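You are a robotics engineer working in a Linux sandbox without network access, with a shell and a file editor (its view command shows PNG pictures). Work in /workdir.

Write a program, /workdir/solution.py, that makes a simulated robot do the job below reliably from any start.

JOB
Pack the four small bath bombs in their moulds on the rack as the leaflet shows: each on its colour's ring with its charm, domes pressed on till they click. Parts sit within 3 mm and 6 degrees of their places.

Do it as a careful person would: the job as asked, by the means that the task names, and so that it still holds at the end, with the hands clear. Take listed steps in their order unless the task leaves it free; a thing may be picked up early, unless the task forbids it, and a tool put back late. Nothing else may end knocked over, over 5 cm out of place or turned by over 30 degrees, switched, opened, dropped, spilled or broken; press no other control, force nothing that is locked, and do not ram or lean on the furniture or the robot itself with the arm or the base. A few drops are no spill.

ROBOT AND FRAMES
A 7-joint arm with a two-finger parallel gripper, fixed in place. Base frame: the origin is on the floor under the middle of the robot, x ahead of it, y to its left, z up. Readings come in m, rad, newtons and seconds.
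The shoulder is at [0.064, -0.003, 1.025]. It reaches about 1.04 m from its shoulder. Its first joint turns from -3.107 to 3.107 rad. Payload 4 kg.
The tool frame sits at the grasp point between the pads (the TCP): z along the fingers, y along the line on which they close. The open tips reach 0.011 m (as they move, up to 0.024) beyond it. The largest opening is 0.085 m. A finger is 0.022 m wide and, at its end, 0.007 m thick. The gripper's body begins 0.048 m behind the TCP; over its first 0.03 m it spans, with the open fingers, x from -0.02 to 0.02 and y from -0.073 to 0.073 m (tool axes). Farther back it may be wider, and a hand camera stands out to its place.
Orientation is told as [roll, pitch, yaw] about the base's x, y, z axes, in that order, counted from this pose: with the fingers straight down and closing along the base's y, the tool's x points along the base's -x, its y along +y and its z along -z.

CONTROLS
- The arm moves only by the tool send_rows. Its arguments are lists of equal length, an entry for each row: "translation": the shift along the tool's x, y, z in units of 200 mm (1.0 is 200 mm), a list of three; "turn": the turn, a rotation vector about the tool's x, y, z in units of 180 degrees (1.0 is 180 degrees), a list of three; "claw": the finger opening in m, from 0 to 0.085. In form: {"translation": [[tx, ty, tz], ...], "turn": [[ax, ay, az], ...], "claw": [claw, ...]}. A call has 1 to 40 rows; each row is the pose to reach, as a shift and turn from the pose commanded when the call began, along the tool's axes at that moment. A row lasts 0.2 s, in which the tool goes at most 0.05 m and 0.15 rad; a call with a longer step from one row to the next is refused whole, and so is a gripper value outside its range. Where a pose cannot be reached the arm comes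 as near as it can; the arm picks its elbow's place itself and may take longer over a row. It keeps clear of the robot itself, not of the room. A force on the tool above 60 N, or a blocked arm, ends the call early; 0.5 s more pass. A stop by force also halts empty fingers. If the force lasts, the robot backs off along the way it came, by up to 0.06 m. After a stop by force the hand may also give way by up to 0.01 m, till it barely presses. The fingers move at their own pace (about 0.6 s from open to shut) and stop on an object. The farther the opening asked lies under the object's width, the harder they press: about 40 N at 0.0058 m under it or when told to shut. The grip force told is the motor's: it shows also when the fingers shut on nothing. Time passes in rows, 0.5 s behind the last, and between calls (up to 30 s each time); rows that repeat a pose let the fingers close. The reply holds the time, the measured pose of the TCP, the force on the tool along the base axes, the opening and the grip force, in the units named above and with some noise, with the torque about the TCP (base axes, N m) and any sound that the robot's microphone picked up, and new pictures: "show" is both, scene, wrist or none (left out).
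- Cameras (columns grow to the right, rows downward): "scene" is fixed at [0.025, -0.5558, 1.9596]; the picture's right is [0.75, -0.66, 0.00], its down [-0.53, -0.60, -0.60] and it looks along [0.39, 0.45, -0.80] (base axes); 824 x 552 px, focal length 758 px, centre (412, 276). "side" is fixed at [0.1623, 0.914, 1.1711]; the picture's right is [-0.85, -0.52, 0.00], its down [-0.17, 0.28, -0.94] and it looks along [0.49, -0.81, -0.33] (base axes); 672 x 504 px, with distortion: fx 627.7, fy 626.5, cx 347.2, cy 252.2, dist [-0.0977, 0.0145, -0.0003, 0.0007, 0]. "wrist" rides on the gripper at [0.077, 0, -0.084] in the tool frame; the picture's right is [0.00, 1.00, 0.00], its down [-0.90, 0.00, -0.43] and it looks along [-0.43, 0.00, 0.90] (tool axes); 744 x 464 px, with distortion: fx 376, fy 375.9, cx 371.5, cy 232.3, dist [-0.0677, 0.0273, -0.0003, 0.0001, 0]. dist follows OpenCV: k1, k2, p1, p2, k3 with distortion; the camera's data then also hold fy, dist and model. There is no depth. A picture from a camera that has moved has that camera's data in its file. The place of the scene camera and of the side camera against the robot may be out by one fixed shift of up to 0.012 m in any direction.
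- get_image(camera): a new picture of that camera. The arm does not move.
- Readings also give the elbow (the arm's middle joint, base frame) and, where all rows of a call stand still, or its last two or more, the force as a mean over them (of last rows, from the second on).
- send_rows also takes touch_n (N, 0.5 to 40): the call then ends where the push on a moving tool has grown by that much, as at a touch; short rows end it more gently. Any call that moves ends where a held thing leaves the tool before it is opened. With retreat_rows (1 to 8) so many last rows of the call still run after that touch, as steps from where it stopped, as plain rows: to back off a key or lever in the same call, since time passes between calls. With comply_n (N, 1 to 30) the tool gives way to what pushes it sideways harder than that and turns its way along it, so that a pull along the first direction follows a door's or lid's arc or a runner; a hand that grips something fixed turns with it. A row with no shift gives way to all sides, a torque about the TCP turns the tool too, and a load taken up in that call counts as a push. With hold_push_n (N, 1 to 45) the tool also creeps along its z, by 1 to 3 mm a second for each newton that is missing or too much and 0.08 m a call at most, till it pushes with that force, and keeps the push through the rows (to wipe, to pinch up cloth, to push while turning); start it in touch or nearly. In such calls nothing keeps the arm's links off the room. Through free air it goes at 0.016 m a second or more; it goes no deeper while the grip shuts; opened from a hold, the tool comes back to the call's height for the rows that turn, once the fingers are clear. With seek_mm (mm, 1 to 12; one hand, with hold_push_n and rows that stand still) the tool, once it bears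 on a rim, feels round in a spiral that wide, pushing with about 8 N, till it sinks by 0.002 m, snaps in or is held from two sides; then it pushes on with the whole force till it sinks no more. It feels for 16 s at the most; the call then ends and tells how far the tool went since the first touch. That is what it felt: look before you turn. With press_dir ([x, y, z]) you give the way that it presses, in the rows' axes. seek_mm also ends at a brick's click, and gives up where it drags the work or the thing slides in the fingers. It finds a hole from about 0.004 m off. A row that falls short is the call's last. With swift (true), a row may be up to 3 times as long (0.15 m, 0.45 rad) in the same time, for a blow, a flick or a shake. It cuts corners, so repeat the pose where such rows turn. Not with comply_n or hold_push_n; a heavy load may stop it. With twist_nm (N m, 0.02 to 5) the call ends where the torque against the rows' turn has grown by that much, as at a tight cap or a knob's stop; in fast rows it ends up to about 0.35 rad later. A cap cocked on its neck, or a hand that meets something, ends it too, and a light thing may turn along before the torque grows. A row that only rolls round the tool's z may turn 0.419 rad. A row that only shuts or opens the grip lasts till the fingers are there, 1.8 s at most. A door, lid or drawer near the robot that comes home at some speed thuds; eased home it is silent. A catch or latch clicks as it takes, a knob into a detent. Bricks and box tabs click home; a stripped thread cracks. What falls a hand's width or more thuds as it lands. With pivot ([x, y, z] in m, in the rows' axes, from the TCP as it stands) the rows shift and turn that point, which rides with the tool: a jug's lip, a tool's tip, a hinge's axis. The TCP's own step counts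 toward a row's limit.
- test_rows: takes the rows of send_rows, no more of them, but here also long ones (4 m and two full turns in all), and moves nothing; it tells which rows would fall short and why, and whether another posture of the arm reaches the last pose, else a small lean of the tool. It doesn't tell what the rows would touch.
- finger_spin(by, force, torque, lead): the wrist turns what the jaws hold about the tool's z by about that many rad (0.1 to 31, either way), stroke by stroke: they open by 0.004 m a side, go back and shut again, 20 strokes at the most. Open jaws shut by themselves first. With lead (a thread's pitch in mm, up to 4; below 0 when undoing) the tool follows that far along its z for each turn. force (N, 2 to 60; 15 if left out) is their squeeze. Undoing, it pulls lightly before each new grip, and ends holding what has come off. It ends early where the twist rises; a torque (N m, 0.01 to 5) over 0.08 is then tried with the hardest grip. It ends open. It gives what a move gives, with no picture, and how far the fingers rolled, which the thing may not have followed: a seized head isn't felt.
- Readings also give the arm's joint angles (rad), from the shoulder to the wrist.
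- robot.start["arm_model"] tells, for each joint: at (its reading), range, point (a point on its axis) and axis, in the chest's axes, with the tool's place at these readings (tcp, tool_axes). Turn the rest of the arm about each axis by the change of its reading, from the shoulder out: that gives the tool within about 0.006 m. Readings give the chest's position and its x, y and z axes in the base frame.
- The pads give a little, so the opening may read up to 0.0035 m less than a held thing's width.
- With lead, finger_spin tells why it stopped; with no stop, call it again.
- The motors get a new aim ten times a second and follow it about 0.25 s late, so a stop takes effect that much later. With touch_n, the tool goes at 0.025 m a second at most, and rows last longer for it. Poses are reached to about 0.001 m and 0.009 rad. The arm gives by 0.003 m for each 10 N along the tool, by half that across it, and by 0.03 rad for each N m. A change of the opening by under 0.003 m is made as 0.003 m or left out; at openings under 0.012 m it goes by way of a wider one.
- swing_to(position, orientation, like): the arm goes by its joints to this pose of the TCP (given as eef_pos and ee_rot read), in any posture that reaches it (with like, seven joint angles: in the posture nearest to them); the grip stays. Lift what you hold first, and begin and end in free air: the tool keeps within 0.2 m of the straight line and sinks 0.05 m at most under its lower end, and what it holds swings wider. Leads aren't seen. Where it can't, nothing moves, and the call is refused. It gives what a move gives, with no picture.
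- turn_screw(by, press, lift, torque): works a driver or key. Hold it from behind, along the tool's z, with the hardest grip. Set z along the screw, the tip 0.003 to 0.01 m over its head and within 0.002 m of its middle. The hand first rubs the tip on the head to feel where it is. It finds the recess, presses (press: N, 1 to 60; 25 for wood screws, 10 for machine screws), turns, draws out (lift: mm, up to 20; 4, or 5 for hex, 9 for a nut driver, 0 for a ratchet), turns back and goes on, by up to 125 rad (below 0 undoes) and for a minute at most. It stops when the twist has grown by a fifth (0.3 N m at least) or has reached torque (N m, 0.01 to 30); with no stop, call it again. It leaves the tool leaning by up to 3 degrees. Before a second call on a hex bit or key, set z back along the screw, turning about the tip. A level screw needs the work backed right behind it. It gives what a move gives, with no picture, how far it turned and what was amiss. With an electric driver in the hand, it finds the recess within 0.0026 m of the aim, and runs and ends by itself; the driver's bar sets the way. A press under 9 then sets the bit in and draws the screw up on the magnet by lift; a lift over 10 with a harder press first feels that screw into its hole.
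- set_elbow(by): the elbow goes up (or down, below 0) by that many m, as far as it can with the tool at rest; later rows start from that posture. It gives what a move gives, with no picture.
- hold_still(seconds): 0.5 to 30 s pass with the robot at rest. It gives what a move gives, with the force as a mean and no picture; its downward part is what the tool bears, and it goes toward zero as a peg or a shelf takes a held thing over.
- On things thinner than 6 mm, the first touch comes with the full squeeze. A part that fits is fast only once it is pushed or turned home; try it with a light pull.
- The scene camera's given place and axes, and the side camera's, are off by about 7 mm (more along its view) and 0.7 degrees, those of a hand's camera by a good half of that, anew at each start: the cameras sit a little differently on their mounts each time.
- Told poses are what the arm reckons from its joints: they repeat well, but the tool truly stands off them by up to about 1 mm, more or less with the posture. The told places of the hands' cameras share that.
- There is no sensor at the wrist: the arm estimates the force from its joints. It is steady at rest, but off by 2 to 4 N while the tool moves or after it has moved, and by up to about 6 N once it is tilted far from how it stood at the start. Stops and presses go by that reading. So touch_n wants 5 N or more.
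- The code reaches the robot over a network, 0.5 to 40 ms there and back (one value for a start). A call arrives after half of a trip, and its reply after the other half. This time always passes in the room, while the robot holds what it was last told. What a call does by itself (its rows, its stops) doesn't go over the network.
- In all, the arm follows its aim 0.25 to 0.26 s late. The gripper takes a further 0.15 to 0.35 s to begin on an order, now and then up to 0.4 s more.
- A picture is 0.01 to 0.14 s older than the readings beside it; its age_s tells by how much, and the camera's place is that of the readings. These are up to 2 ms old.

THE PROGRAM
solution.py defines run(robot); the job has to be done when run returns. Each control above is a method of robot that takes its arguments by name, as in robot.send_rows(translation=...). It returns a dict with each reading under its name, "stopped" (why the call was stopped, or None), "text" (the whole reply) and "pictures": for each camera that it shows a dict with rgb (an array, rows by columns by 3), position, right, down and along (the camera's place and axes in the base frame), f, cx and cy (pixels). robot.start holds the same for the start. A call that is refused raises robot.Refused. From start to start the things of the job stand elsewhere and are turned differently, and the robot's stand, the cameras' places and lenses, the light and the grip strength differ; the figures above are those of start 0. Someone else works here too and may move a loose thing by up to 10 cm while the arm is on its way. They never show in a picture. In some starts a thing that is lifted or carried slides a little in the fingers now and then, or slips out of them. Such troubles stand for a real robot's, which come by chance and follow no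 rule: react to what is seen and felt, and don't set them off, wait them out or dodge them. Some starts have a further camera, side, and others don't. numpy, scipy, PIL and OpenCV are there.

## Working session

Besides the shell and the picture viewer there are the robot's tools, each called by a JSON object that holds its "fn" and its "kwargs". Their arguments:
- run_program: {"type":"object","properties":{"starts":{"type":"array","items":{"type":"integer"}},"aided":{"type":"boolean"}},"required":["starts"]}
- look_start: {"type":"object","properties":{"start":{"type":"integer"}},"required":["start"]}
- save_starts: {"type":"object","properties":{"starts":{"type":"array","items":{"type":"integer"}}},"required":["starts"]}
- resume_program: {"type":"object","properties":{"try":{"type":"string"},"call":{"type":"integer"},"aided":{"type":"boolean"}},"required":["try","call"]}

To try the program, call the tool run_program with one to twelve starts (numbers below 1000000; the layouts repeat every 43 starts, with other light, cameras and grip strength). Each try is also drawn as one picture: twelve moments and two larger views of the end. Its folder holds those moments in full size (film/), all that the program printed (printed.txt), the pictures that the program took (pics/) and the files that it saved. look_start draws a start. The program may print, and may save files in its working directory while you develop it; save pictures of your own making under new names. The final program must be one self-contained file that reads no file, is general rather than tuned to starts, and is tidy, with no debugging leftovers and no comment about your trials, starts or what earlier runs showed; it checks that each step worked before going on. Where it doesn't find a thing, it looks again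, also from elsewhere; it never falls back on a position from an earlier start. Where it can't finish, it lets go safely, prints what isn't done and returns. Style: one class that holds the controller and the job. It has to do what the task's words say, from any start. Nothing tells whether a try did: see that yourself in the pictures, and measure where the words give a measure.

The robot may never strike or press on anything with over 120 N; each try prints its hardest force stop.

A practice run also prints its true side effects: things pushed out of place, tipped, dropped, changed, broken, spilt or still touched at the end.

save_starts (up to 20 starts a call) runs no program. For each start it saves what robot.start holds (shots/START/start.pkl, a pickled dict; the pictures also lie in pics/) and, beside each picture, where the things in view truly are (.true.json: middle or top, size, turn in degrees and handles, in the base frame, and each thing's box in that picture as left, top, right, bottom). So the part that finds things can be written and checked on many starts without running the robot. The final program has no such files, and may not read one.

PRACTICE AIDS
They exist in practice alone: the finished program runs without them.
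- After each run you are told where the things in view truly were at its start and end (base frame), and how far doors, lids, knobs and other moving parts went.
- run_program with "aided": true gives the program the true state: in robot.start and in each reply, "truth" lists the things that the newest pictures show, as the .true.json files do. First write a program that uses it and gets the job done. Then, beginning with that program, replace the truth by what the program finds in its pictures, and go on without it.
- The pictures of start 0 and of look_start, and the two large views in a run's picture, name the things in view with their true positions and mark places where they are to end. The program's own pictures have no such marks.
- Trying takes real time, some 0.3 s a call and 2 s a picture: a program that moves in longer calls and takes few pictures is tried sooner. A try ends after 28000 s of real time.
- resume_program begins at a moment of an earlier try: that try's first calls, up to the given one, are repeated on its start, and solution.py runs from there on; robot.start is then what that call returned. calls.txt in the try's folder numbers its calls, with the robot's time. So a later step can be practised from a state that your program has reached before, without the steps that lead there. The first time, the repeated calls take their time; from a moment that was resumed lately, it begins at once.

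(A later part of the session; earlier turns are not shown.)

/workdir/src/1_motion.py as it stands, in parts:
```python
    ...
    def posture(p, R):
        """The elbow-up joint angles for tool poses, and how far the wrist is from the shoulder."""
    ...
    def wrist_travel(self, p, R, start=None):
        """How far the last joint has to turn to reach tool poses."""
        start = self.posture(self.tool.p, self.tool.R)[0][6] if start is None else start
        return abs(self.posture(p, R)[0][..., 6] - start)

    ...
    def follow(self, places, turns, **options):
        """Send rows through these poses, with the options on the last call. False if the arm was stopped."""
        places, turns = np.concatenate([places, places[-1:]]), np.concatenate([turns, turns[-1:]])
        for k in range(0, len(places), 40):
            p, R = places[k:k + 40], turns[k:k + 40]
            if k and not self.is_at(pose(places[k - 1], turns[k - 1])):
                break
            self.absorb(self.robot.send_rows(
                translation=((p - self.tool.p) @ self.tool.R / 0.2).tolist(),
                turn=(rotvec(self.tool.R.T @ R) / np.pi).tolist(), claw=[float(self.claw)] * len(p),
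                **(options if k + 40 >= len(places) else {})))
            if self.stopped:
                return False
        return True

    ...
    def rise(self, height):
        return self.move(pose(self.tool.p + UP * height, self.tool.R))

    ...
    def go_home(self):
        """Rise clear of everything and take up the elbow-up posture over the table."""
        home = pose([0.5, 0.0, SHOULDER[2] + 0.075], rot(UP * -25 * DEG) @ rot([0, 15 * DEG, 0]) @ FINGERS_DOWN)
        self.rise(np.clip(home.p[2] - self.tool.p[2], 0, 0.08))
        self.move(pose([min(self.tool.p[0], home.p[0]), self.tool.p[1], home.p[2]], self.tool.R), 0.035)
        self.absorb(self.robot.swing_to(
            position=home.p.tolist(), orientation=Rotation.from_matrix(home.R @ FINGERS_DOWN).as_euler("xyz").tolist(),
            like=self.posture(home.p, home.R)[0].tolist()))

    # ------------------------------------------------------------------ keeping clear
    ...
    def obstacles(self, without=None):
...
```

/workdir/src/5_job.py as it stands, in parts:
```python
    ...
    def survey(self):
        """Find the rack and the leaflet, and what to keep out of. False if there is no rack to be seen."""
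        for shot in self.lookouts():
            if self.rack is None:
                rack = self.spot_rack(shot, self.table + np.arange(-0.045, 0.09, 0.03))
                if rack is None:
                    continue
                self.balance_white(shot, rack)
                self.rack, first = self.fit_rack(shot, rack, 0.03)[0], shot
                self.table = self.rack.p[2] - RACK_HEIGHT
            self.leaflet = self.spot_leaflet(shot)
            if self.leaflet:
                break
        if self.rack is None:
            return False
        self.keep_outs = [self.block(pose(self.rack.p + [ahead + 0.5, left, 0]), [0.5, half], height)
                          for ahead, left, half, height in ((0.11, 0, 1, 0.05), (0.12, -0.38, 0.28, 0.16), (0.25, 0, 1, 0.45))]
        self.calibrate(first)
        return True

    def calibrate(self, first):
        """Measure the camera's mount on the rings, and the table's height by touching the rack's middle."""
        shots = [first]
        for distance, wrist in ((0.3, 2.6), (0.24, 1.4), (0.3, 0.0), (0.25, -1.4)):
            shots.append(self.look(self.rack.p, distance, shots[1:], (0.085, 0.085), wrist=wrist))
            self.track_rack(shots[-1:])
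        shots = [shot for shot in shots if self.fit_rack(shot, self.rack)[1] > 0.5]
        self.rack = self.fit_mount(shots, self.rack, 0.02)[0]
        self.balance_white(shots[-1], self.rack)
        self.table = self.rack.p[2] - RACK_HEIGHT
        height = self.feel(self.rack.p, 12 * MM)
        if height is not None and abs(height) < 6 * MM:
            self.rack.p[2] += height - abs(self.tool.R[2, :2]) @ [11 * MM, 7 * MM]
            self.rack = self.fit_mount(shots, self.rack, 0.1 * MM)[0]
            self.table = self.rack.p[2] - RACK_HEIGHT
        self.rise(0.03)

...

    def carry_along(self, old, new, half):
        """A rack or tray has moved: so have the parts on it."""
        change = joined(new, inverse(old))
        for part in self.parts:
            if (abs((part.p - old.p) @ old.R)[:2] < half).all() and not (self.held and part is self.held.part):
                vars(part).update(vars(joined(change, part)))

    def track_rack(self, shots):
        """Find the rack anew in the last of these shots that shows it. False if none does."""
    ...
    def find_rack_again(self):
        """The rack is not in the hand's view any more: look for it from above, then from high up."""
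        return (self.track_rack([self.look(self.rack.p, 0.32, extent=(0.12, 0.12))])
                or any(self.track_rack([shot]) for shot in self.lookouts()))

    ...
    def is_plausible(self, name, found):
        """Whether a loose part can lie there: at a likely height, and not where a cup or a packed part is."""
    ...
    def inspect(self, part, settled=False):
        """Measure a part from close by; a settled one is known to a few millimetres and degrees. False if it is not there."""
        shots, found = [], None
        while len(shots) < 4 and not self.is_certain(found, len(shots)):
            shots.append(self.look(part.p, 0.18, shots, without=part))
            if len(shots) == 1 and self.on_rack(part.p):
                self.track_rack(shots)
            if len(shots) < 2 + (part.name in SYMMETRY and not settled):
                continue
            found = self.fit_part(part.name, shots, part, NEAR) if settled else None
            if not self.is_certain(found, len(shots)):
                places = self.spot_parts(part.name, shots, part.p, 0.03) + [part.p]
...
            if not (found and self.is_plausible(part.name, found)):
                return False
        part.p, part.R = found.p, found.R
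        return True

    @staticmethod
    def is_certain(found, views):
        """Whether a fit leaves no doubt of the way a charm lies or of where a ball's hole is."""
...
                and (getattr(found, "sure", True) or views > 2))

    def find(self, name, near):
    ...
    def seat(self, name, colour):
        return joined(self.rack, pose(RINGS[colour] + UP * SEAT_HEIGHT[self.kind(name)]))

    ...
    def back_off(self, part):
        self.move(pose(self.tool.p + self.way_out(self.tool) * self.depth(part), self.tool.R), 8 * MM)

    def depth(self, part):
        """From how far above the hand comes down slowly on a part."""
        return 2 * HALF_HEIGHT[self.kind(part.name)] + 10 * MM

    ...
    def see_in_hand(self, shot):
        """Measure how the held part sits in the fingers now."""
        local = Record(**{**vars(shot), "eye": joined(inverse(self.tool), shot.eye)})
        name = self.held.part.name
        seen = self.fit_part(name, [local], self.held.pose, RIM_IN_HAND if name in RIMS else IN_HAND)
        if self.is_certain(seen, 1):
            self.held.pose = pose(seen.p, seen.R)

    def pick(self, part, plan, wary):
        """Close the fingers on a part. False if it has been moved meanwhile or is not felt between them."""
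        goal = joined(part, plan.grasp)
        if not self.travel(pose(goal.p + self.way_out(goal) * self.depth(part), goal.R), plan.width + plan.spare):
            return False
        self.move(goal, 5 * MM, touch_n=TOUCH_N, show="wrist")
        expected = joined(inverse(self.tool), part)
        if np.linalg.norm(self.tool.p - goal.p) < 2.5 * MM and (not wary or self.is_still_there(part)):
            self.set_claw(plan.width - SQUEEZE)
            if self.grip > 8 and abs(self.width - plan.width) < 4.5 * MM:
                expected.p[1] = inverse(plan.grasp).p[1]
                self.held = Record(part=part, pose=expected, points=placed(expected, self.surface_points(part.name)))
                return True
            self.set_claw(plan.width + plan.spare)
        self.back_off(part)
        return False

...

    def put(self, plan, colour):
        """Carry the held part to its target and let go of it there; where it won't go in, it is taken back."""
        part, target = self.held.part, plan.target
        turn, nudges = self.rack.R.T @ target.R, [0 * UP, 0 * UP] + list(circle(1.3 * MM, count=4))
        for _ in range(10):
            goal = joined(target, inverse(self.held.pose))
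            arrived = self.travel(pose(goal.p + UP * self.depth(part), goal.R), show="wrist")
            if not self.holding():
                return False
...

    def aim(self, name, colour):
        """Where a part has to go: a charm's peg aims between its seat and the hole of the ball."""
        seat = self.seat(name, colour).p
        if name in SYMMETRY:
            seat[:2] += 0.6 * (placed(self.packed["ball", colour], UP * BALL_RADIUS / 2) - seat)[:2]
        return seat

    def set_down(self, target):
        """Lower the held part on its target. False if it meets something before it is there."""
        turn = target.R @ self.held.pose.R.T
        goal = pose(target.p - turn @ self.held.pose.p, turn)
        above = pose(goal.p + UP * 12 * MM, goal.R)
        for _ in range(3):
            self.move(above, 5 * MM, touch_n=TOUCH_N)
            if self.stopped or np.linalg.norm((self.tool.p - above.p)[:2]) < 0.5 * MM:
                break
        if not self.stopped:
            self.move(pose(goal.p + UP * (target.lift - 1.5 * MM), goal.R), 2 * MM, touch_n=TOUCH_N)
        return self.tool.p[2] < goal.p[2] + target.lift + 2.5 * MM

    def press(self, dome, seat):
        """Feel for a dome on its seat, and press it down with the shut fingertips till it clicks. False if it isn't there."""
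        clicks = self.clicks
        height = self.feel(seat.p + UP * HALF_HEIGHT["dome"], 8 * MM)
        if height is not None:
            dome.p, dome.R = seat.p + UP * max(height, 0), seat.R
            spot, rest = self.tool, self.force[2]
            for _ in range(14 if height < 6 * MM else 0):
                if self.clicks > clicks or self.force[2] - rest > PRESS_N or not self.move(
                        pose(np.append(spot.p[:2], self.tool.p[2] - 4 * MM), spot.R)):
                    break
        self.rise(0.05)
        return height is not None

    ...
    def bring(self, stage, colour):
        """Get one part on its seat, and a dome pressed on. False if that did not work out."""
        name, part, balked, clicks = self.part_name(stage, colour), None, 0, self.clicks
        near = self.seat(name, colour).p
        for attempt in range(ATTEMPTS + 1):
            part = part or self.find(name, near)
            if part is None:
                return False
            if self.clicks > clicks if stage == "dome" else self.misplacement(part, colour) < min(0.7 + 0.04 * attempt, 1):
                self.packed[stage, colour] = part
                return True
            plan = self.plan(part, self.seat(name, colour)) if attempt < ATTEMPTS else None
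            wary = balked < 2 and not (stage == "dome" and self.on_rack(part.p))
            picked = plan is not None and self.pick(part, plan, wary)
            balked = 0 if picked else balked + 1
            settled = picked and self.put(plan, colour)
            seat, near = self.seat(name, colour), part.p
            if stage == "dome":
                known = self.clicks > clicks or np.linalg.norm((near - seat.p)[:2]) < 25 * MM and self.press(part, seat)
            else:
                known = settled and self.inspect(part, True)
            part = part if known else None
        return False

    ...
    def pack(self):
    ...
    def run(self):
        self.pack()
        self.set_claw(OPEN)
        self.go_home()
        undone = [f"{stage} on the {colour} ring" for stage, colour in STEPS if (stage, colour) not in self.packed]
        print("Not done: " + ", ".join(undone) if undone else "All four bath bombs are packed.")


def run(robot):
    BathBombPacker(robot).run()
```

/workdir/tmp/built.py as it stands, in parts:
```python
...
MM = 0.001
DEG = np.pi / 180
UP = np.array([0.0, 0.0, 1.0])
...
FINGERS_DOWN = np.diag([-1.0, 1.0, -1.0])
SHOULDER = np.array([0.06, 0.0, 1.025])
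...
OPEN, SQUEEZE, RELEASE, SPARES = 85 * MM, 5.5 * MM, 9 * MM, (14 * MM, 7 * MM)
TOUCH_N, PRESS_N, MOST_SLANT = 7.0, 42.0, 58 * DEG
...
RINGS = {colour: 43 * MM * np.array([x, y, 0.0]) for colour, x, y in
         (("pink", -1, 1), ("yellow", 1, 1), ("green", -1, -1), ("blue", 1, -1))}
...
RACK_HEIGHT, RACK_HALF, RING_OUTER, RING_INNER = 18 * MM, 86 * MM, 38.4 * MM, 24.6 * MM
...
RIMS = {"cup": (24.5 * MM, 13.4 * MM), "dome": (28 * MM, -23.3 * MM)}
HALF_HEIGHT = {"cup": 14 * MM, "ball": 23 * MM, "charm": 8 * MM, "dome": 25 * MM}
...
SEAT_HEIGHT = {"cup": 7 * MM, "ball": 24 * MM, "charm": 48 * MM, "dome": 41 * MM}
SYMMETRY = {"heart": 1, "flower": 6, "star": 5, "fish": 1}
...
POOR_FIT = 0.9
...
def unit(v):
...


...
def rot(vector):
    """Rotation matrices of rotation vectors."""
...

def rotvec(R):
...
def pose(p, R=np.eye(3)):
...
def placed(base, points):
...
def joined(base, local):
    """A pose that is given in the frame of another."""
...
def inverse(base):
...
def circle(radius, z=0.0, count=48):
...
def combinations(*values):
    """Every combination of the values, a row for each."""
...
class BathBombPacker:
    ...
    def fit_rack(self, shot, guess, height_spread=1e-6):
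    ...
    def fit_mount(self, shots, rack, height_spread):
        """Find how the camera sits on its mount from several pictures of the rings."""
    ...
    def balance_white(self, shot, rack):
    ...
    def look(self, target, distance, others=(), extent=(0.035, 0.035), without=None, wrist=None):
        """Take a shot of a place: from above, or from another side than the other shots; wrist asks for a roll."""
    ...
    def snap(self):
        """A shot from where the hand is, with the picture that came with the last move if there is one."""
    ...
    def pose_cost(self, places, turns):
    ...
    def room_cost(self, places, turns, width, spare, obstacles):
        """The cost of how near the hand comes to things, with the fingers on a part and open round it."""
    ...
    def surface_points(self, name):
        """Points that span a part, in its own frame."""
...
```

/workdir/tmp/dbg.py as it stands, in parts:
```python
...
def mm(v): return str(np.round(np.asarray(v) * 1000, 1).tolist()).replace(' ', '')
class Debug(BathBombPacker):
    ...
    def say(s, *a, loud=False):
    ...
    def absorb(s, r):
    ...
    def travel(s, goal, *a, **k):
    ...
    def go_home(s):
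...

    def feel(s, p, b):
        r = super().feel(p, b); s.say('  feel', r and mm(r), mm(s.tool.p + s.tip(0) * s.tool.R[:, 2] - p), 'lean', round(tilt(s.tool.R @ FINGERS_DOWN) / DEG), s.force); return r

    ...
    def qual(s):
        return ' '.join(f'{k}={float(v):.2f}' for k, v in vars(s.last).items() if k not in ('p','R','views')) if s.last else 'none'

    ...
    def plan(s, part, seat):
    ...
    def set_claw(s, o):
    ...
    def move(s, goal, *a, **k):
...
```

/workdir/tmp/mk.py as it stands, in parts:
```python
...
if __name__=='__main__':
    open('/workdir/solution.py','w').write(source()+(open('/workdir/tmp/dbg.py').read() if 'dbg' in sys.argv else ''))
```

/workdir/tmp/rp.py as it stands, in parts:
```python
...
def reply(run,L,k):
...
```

```bash
cd /workdir && python - <<'E'
from tmp.ed import sub
def cut(path,start,end,new):
    s=open(path).read(); a=s.index(start); b=s.index(end,a); open(path,'w').write(s[:a]+new+s[b:])
sub('src/1_motion.py','''    @staticmethod
    def tip(width):''','''    def command(self, control, **arguments):
        """Make a call and take in its reply. False if it was refused or stopped."""
        try:
            self.absorb(control(**arguments))
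        except self.robot.Refused as refusal:
            self.stopped, self.picture = f"refused: {refusal}", None
        return not self.stopped

    @staticmethod
    def tip(width):''',
'''            self.absorb(self.robot.send_rows(
                translation=((p - self.tool.p) @ self.tool.R / 0.2).tolist(),
                turn=(rotvec(self.tool.R.T @ R) / np.pi).tolist(), claw=[float(self.claw)] * len(p),
                **(options if k + 40 >= len(places) else {})))
            if self.stopped:
                return False
''','''            if not self.command(self.robot.send_rows, translation=((p - self.tool.p) @ self.tool.R / 0.2).tolist(),
                                turn=(rotvec(self.tool.R.T @ R) / np.pi).tolist(), claw=[float(self.claw)] * len(p),
                                **(options if k + 40 >= len(places) else {})):
                return False
''','''        self.absorb(self.robot.swing_to(
            position=home.p.tolist(), orientation=Rotation.from_matrix(home.R @ FINGERS_DOWN).as_euler("xyz").tolist(),
            like=self.posture(home.p, home.R)[0].tolist()))
''','''        self.command(self.robot.swing_to, position=home.p.tolist(), like=self.posture(home.p, home.R)[0].tolist(),
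                     orientation=Rotation.from_matrix(home.R @ FINGERS_DOWN).as_euler("xyz").tolist())
''')
J='src/5_job.py'
cut(J,'    def calibrate(self','    def carry_along(','''    def calibrate(self, shots):
        """Measure the camera's mount on the rings, and the table's height by touching the rack's middle."""
        for _ in range(3):
            for distance, wrist in ((0.3, 2.6), (0.24, 1.4), (0.3, 0.0), (0.25, -1.4)):
                shots.append(self.look(self.rack.p, distance, shots[1:], (0.085, 0.085), wrist=wrist))
                self.track_rack(shots[-1:])
            shots = [shot for shot in shots if self.fit_rack(shot, self.rack)[1] > 0.5] or shots
            seen, support = self.fit_mount(shots, self.rack, 0.02)
            if support > 0.6 and len(shots) > 2:
                break
            shots = shots[-1:]
        self.rack, self.table = pose(seen.p, seen.R), seen.p[2] - RACK_HEIGHT
        self.balance_white(shots[-1], seen)
        height = self.feel(0 * UP, 12 * MM)
        if height is not None and abs(height) < 6 * MM:
            seen.p[2] += height - abs(self.tool.R[2, :2]) @ [11 * MM, 7 * MM]
            self.fit_mount(shots, seen, 0.1 * MM)
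            self.rack.p[2], self.table = seen.p[2], seen.p[2] - RACK_HEIGHT
        self.rise(0.03)

    def feel(self, spot, beyond):
        """Bring the shut fingertips down on a spot in the rack's frame. Gives how far above it they touched, or None."""
        point = placed(self.rack, spot)
        yaw, outward = combinations(np.arange(0, 360, 15), np.arange(0, 30, 2)).T * DEG
        turns = rot(outward[:, None] * unit(np.cross(point - SHOULDER, UP))) @ rot(yaw[:, None] * UP) @ FINGERS_DOWN
        places = point - self.tip(0) * turns[:, :, 2]
        k = np.argmin(self.pose_cost(places, turns) + self.room_cost(places + 0.02 * UP, turns, 0, 0, self.obstacles())
                      + 0.01 * self.wrist_travel(places, turns))
        if not self.come_over(pose(places[k] + 0.03 * UP, turns[k]), 0.0):
            return None
        goal = pose(placed(self.rack, spot) - self.tip(0) * self.tool.R[:, 2], self.tool.R)
        if self.move(pose(goal.p + 0.01 * UP, goal.R), touch_n=TOUCH_N):
            self.move(pose(goal.p - beyond * UP, goal.R), 2 * MM, touch_n=TOUCH_N)
        height = self.tool.p[2] - goal.p[2]
        return height if self.stopped or height > 3 * MM - beyond else None

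    def come_over(self, goal, opening=OPEN):
        """Go to a pose over the rack, following the rack if it is moved meanwhile. Gives a shot from there, or None."""
        local, looked = joined(inverse(self.rack), goal), False
        for _ in range(5):
            if not self.travel(joined(self.rack, local), opening, show="wrist"):
                break
            shot = self.snap()
            if not self.track_rack([shot]) and not looked:
                looked = self.find_rack_again()
            elif np.linalg.norm(placed(self.rack, local.p) - self.tool.p) < 8 * MM:
                return shot
        return None

''')
sub(J,'self.calibrate(first)','self.calibrate([first])',
'while len(shots) < 4 and not self.is_certain(found, len(shots)):','while len(shots) < (6 if part.name in SYMMETRY else 4) and not self.is_certain(found, len(shots)):',
'''            if not (found and self.is_plausible(part.name, found)):
                return False
        part.p, part.R = found.p, found.R
        return True
''','''            if found and not self.is_plausible(part.name, found) or not (found or places[1:]):
                return False
        if found:
            part.p, part.R = found.p, found.R
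        return found is not None
''',
'''        return (found is not None and getattr(found, "lead", 1) > 0.15 and getattr(found, "misfit", 0) < POOR_FIT
                and (getattr(found, "sure", True) or views > 2))
''','''        if hasattr(found, "views"):
            return len(found.views) >= min(views, 2) and found.lead > 0.15 and found.misfit < POOR_FIT + 0.1 * max(views - 2, 0)
        return found is not None and (getattr(found, "sure", True) or views > 2)
''',
'''                self.held = Record(part=part, pose=expected, points=placed(expected, self.surface_points(part.name)))
''','''                self.held = Record(part=part, pose=expected, width=max(plan.width, self.width),
                                   points=placed(expected, self.surface_points(part.name)))
''')
cut(J,'    def put(self','    def aim(','''    def put(self, target, colour):
        """Carry the held part to its target and let go of it there. False unless it now sits on its seat."""
        part = self.held.part
        seated = target.seated and self.put_on_seat(target, colour)
        if not seated and self.holding():
            self.lay_down(Record(p=part.p, R=part.R, lift=0) if target.seated else target)
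        if not self.holding():
            return False
        self.let_go()
        return seated

    def over(self, target):
        """The tool's pose with the held part some way above a target."""
        goal = joined(target, inverse(self.held.pose))
        return pose(goal.p + UP * self.depth(self.held.part), goal.R)

    def put_on_seat(self, target, colour):
        """Lower the held part into its seat, trying a little to each side where it meets an edge. False if it stays out."""
        name, turn = self.held.part.name, self.rack.R.T @ target.R
        for nudge in [0 * UP, 0 * UP] + list(circle(1.3 * MM, count=4)):
            shot = self.holding() and self.come_over(self.over(pose(self.aim(name, colour), self.rack.R @ turn)))
            if self.holding() and shot:
                self.see_in_hand(shot)
                if self.set_down(pose(self.aim(name, colour) + nudge, self.rack.R @ turn), target.lift):
                    return True
        return False

    def lay_down(self, target):
        """Set the held part down on a spot off the rack, or where it hangs if the arm does not get there."""
        for _ in range(2):
            if self.holding() and self.travel(self.over(target), show="wrist") and self.holding():
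                self.see_in_hand(self.snap())
                self.set_down(target, target.lift)
                return
        if self.holding():
            self.lower()

    def lower(self):
        """Bring the held part straight down till it rests on something."""
        height = placed(self.tool, self.held.points)[:, 2].min() - self.table
        self.move(pose(self.tool.p - UP * height, self.tool.R), touch_n=TOUCH_N)

    def let_go(self):
        held, self.held = self.held, None
        vars(held.part).update(vars(joined(self.tool, held.pose)))
        self.set_claw(held.width + RELEASE)
        self.back_off(held.part)

''')
sub(J,'def set_down(self, target):','def set_down(self, target, lift):',
'"""Lower the held part on its target. False','"""Lower the held part on its target, or to within lift of it. False',
'UP * (target.lift - 1.5 * MM)','UP * (lift - 1.5 * MM)','goal.p[2] + target.lift + 2.5 * MM','goal.p[2] + lift + 3 * MM',
'def press(self, dome, seat):','def press(self, dome, colour):',
'''        height = self.feel(seat.p + UP * HALF_HEIGHT["dome"], 8 * MM)
        if height is not None:
            dome.p, dome.R = seat.p + UP * max(height, 0), seat.R
''','''        height = self.feel(RINGS[colour] + UP * (SEAT_HEIGHT["dome"] + HALF_HEIGHT["dome"]), 8 * MM)
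        if height is not None:
            dome.p, dome.R = self.seat("dome", colour).p + UP * max(height, 0), self.rack.R
''',
'''        near = self.seat(name, colour).p
        for attempt''','''        near = self.tray.p if self.tray and stage not in RIMS else self.seat(name, colour).p
        for attempt''',
'self.put(plan, colour)','self.put(plan.target, colour)','self.press(part, seat)','self.press(part, colour)',
'''        self.pack()
        self.set_claw(OPEN)
        self.go_home()
''','''        try:
            self.pack()
        except (ArithmeticError, ValueError, cv2.error) as error:
            print("A measurement could not be worked out:", error)
        if self.holding():
            self.lower()
            self.let_go()
        self.go_home()
        self.set_claw(OPEN)
''')
sub('tmp/dbg.py','''    def feel(s, p, b):
        r = super().feel(p, b); s.say('  feel', r and mm(r), mm(s.tool.p + s.tip(0) * s.tool.R[:, 2] - p),''','''    def fit_mount(s, shots, *a):
        r = super().fit_mount(shots, *a); s.say('  mount', len(shots), round(r[1], 2), mm(s.mount), loud=r[1] < .6); return r

    def holding(s):
        was = s.held; r = super().holding()
        if was and not r: s.say('  ! lost', was.part.name, mm(s.tool.p), loud=True)
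        return r

    def feel(s, p, b):
        r = super().feel(p, b); s.say('  feel', r and mm(r), mm(s.tool.p + s.tip(0) * s.tool.R[:, 2] - placed(s.rack, p)),''',
"if k not in ('p','R','views')) if s.last else 'none'","if k not in ('p','R','views')) + f\" n{len(getattr(s.last, 'views', ''))}\" if s.last else 'none'")
E
sed -n '/def inspect/,/def find/p' src/5_job.py; python -m tmp.mk dbg; python -c "import solution"
```

```text
    def inspect(self, part, settled=False):
        """Measure a part from close by; a settled one is known to a few millimetres and degrees. False if it is not there."""
        shots, found = [], None
        while len(shots) < (6 if part.name in SYMMETRY else 4) and not self.is_certain(found, len(shots)):
            shots.append(self.look(part.p, 0.18, shots, without=part))
            if len(shots) == 1 and self.on_rack(part.p):
                self.track_rack(shots)
            if len(shots) < 2 + (part.name in SYMMETRY and not settled):
                continue
            found = self.fit_part(part.name, shots, part, NEAR) if settled else None
            if not self.is_certain(found, len(shots)):
                places = self.spot_parts(part.name, shots, part.p, 0.03) + [part.p]
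                found = self.fit_part(part.name, shots, pose(places[0], part.R), LOOSE, search=True) or found
            if found and not self.is_plausible(part.name, found) or not (found or places[1:]):
                return False
        if found:
            part.p, part.R = found.p, found.R
        return found is not None

    @staticmethod
    def is_certain(found, views):
        """Whether a fit leaves no doubt of the way a charm lies or of where a ball's hole is."""
        if hasattr(found, "views"):
            return len(found.views) >= min(views, 2) and found.lead > 0.15 and found.misfit < POOR_FIT + 0.1 * max(views - 2, 0)
        return found is not None and (getattr(found, "sure", True) or views > 2)

    def find(self, name, near):
```

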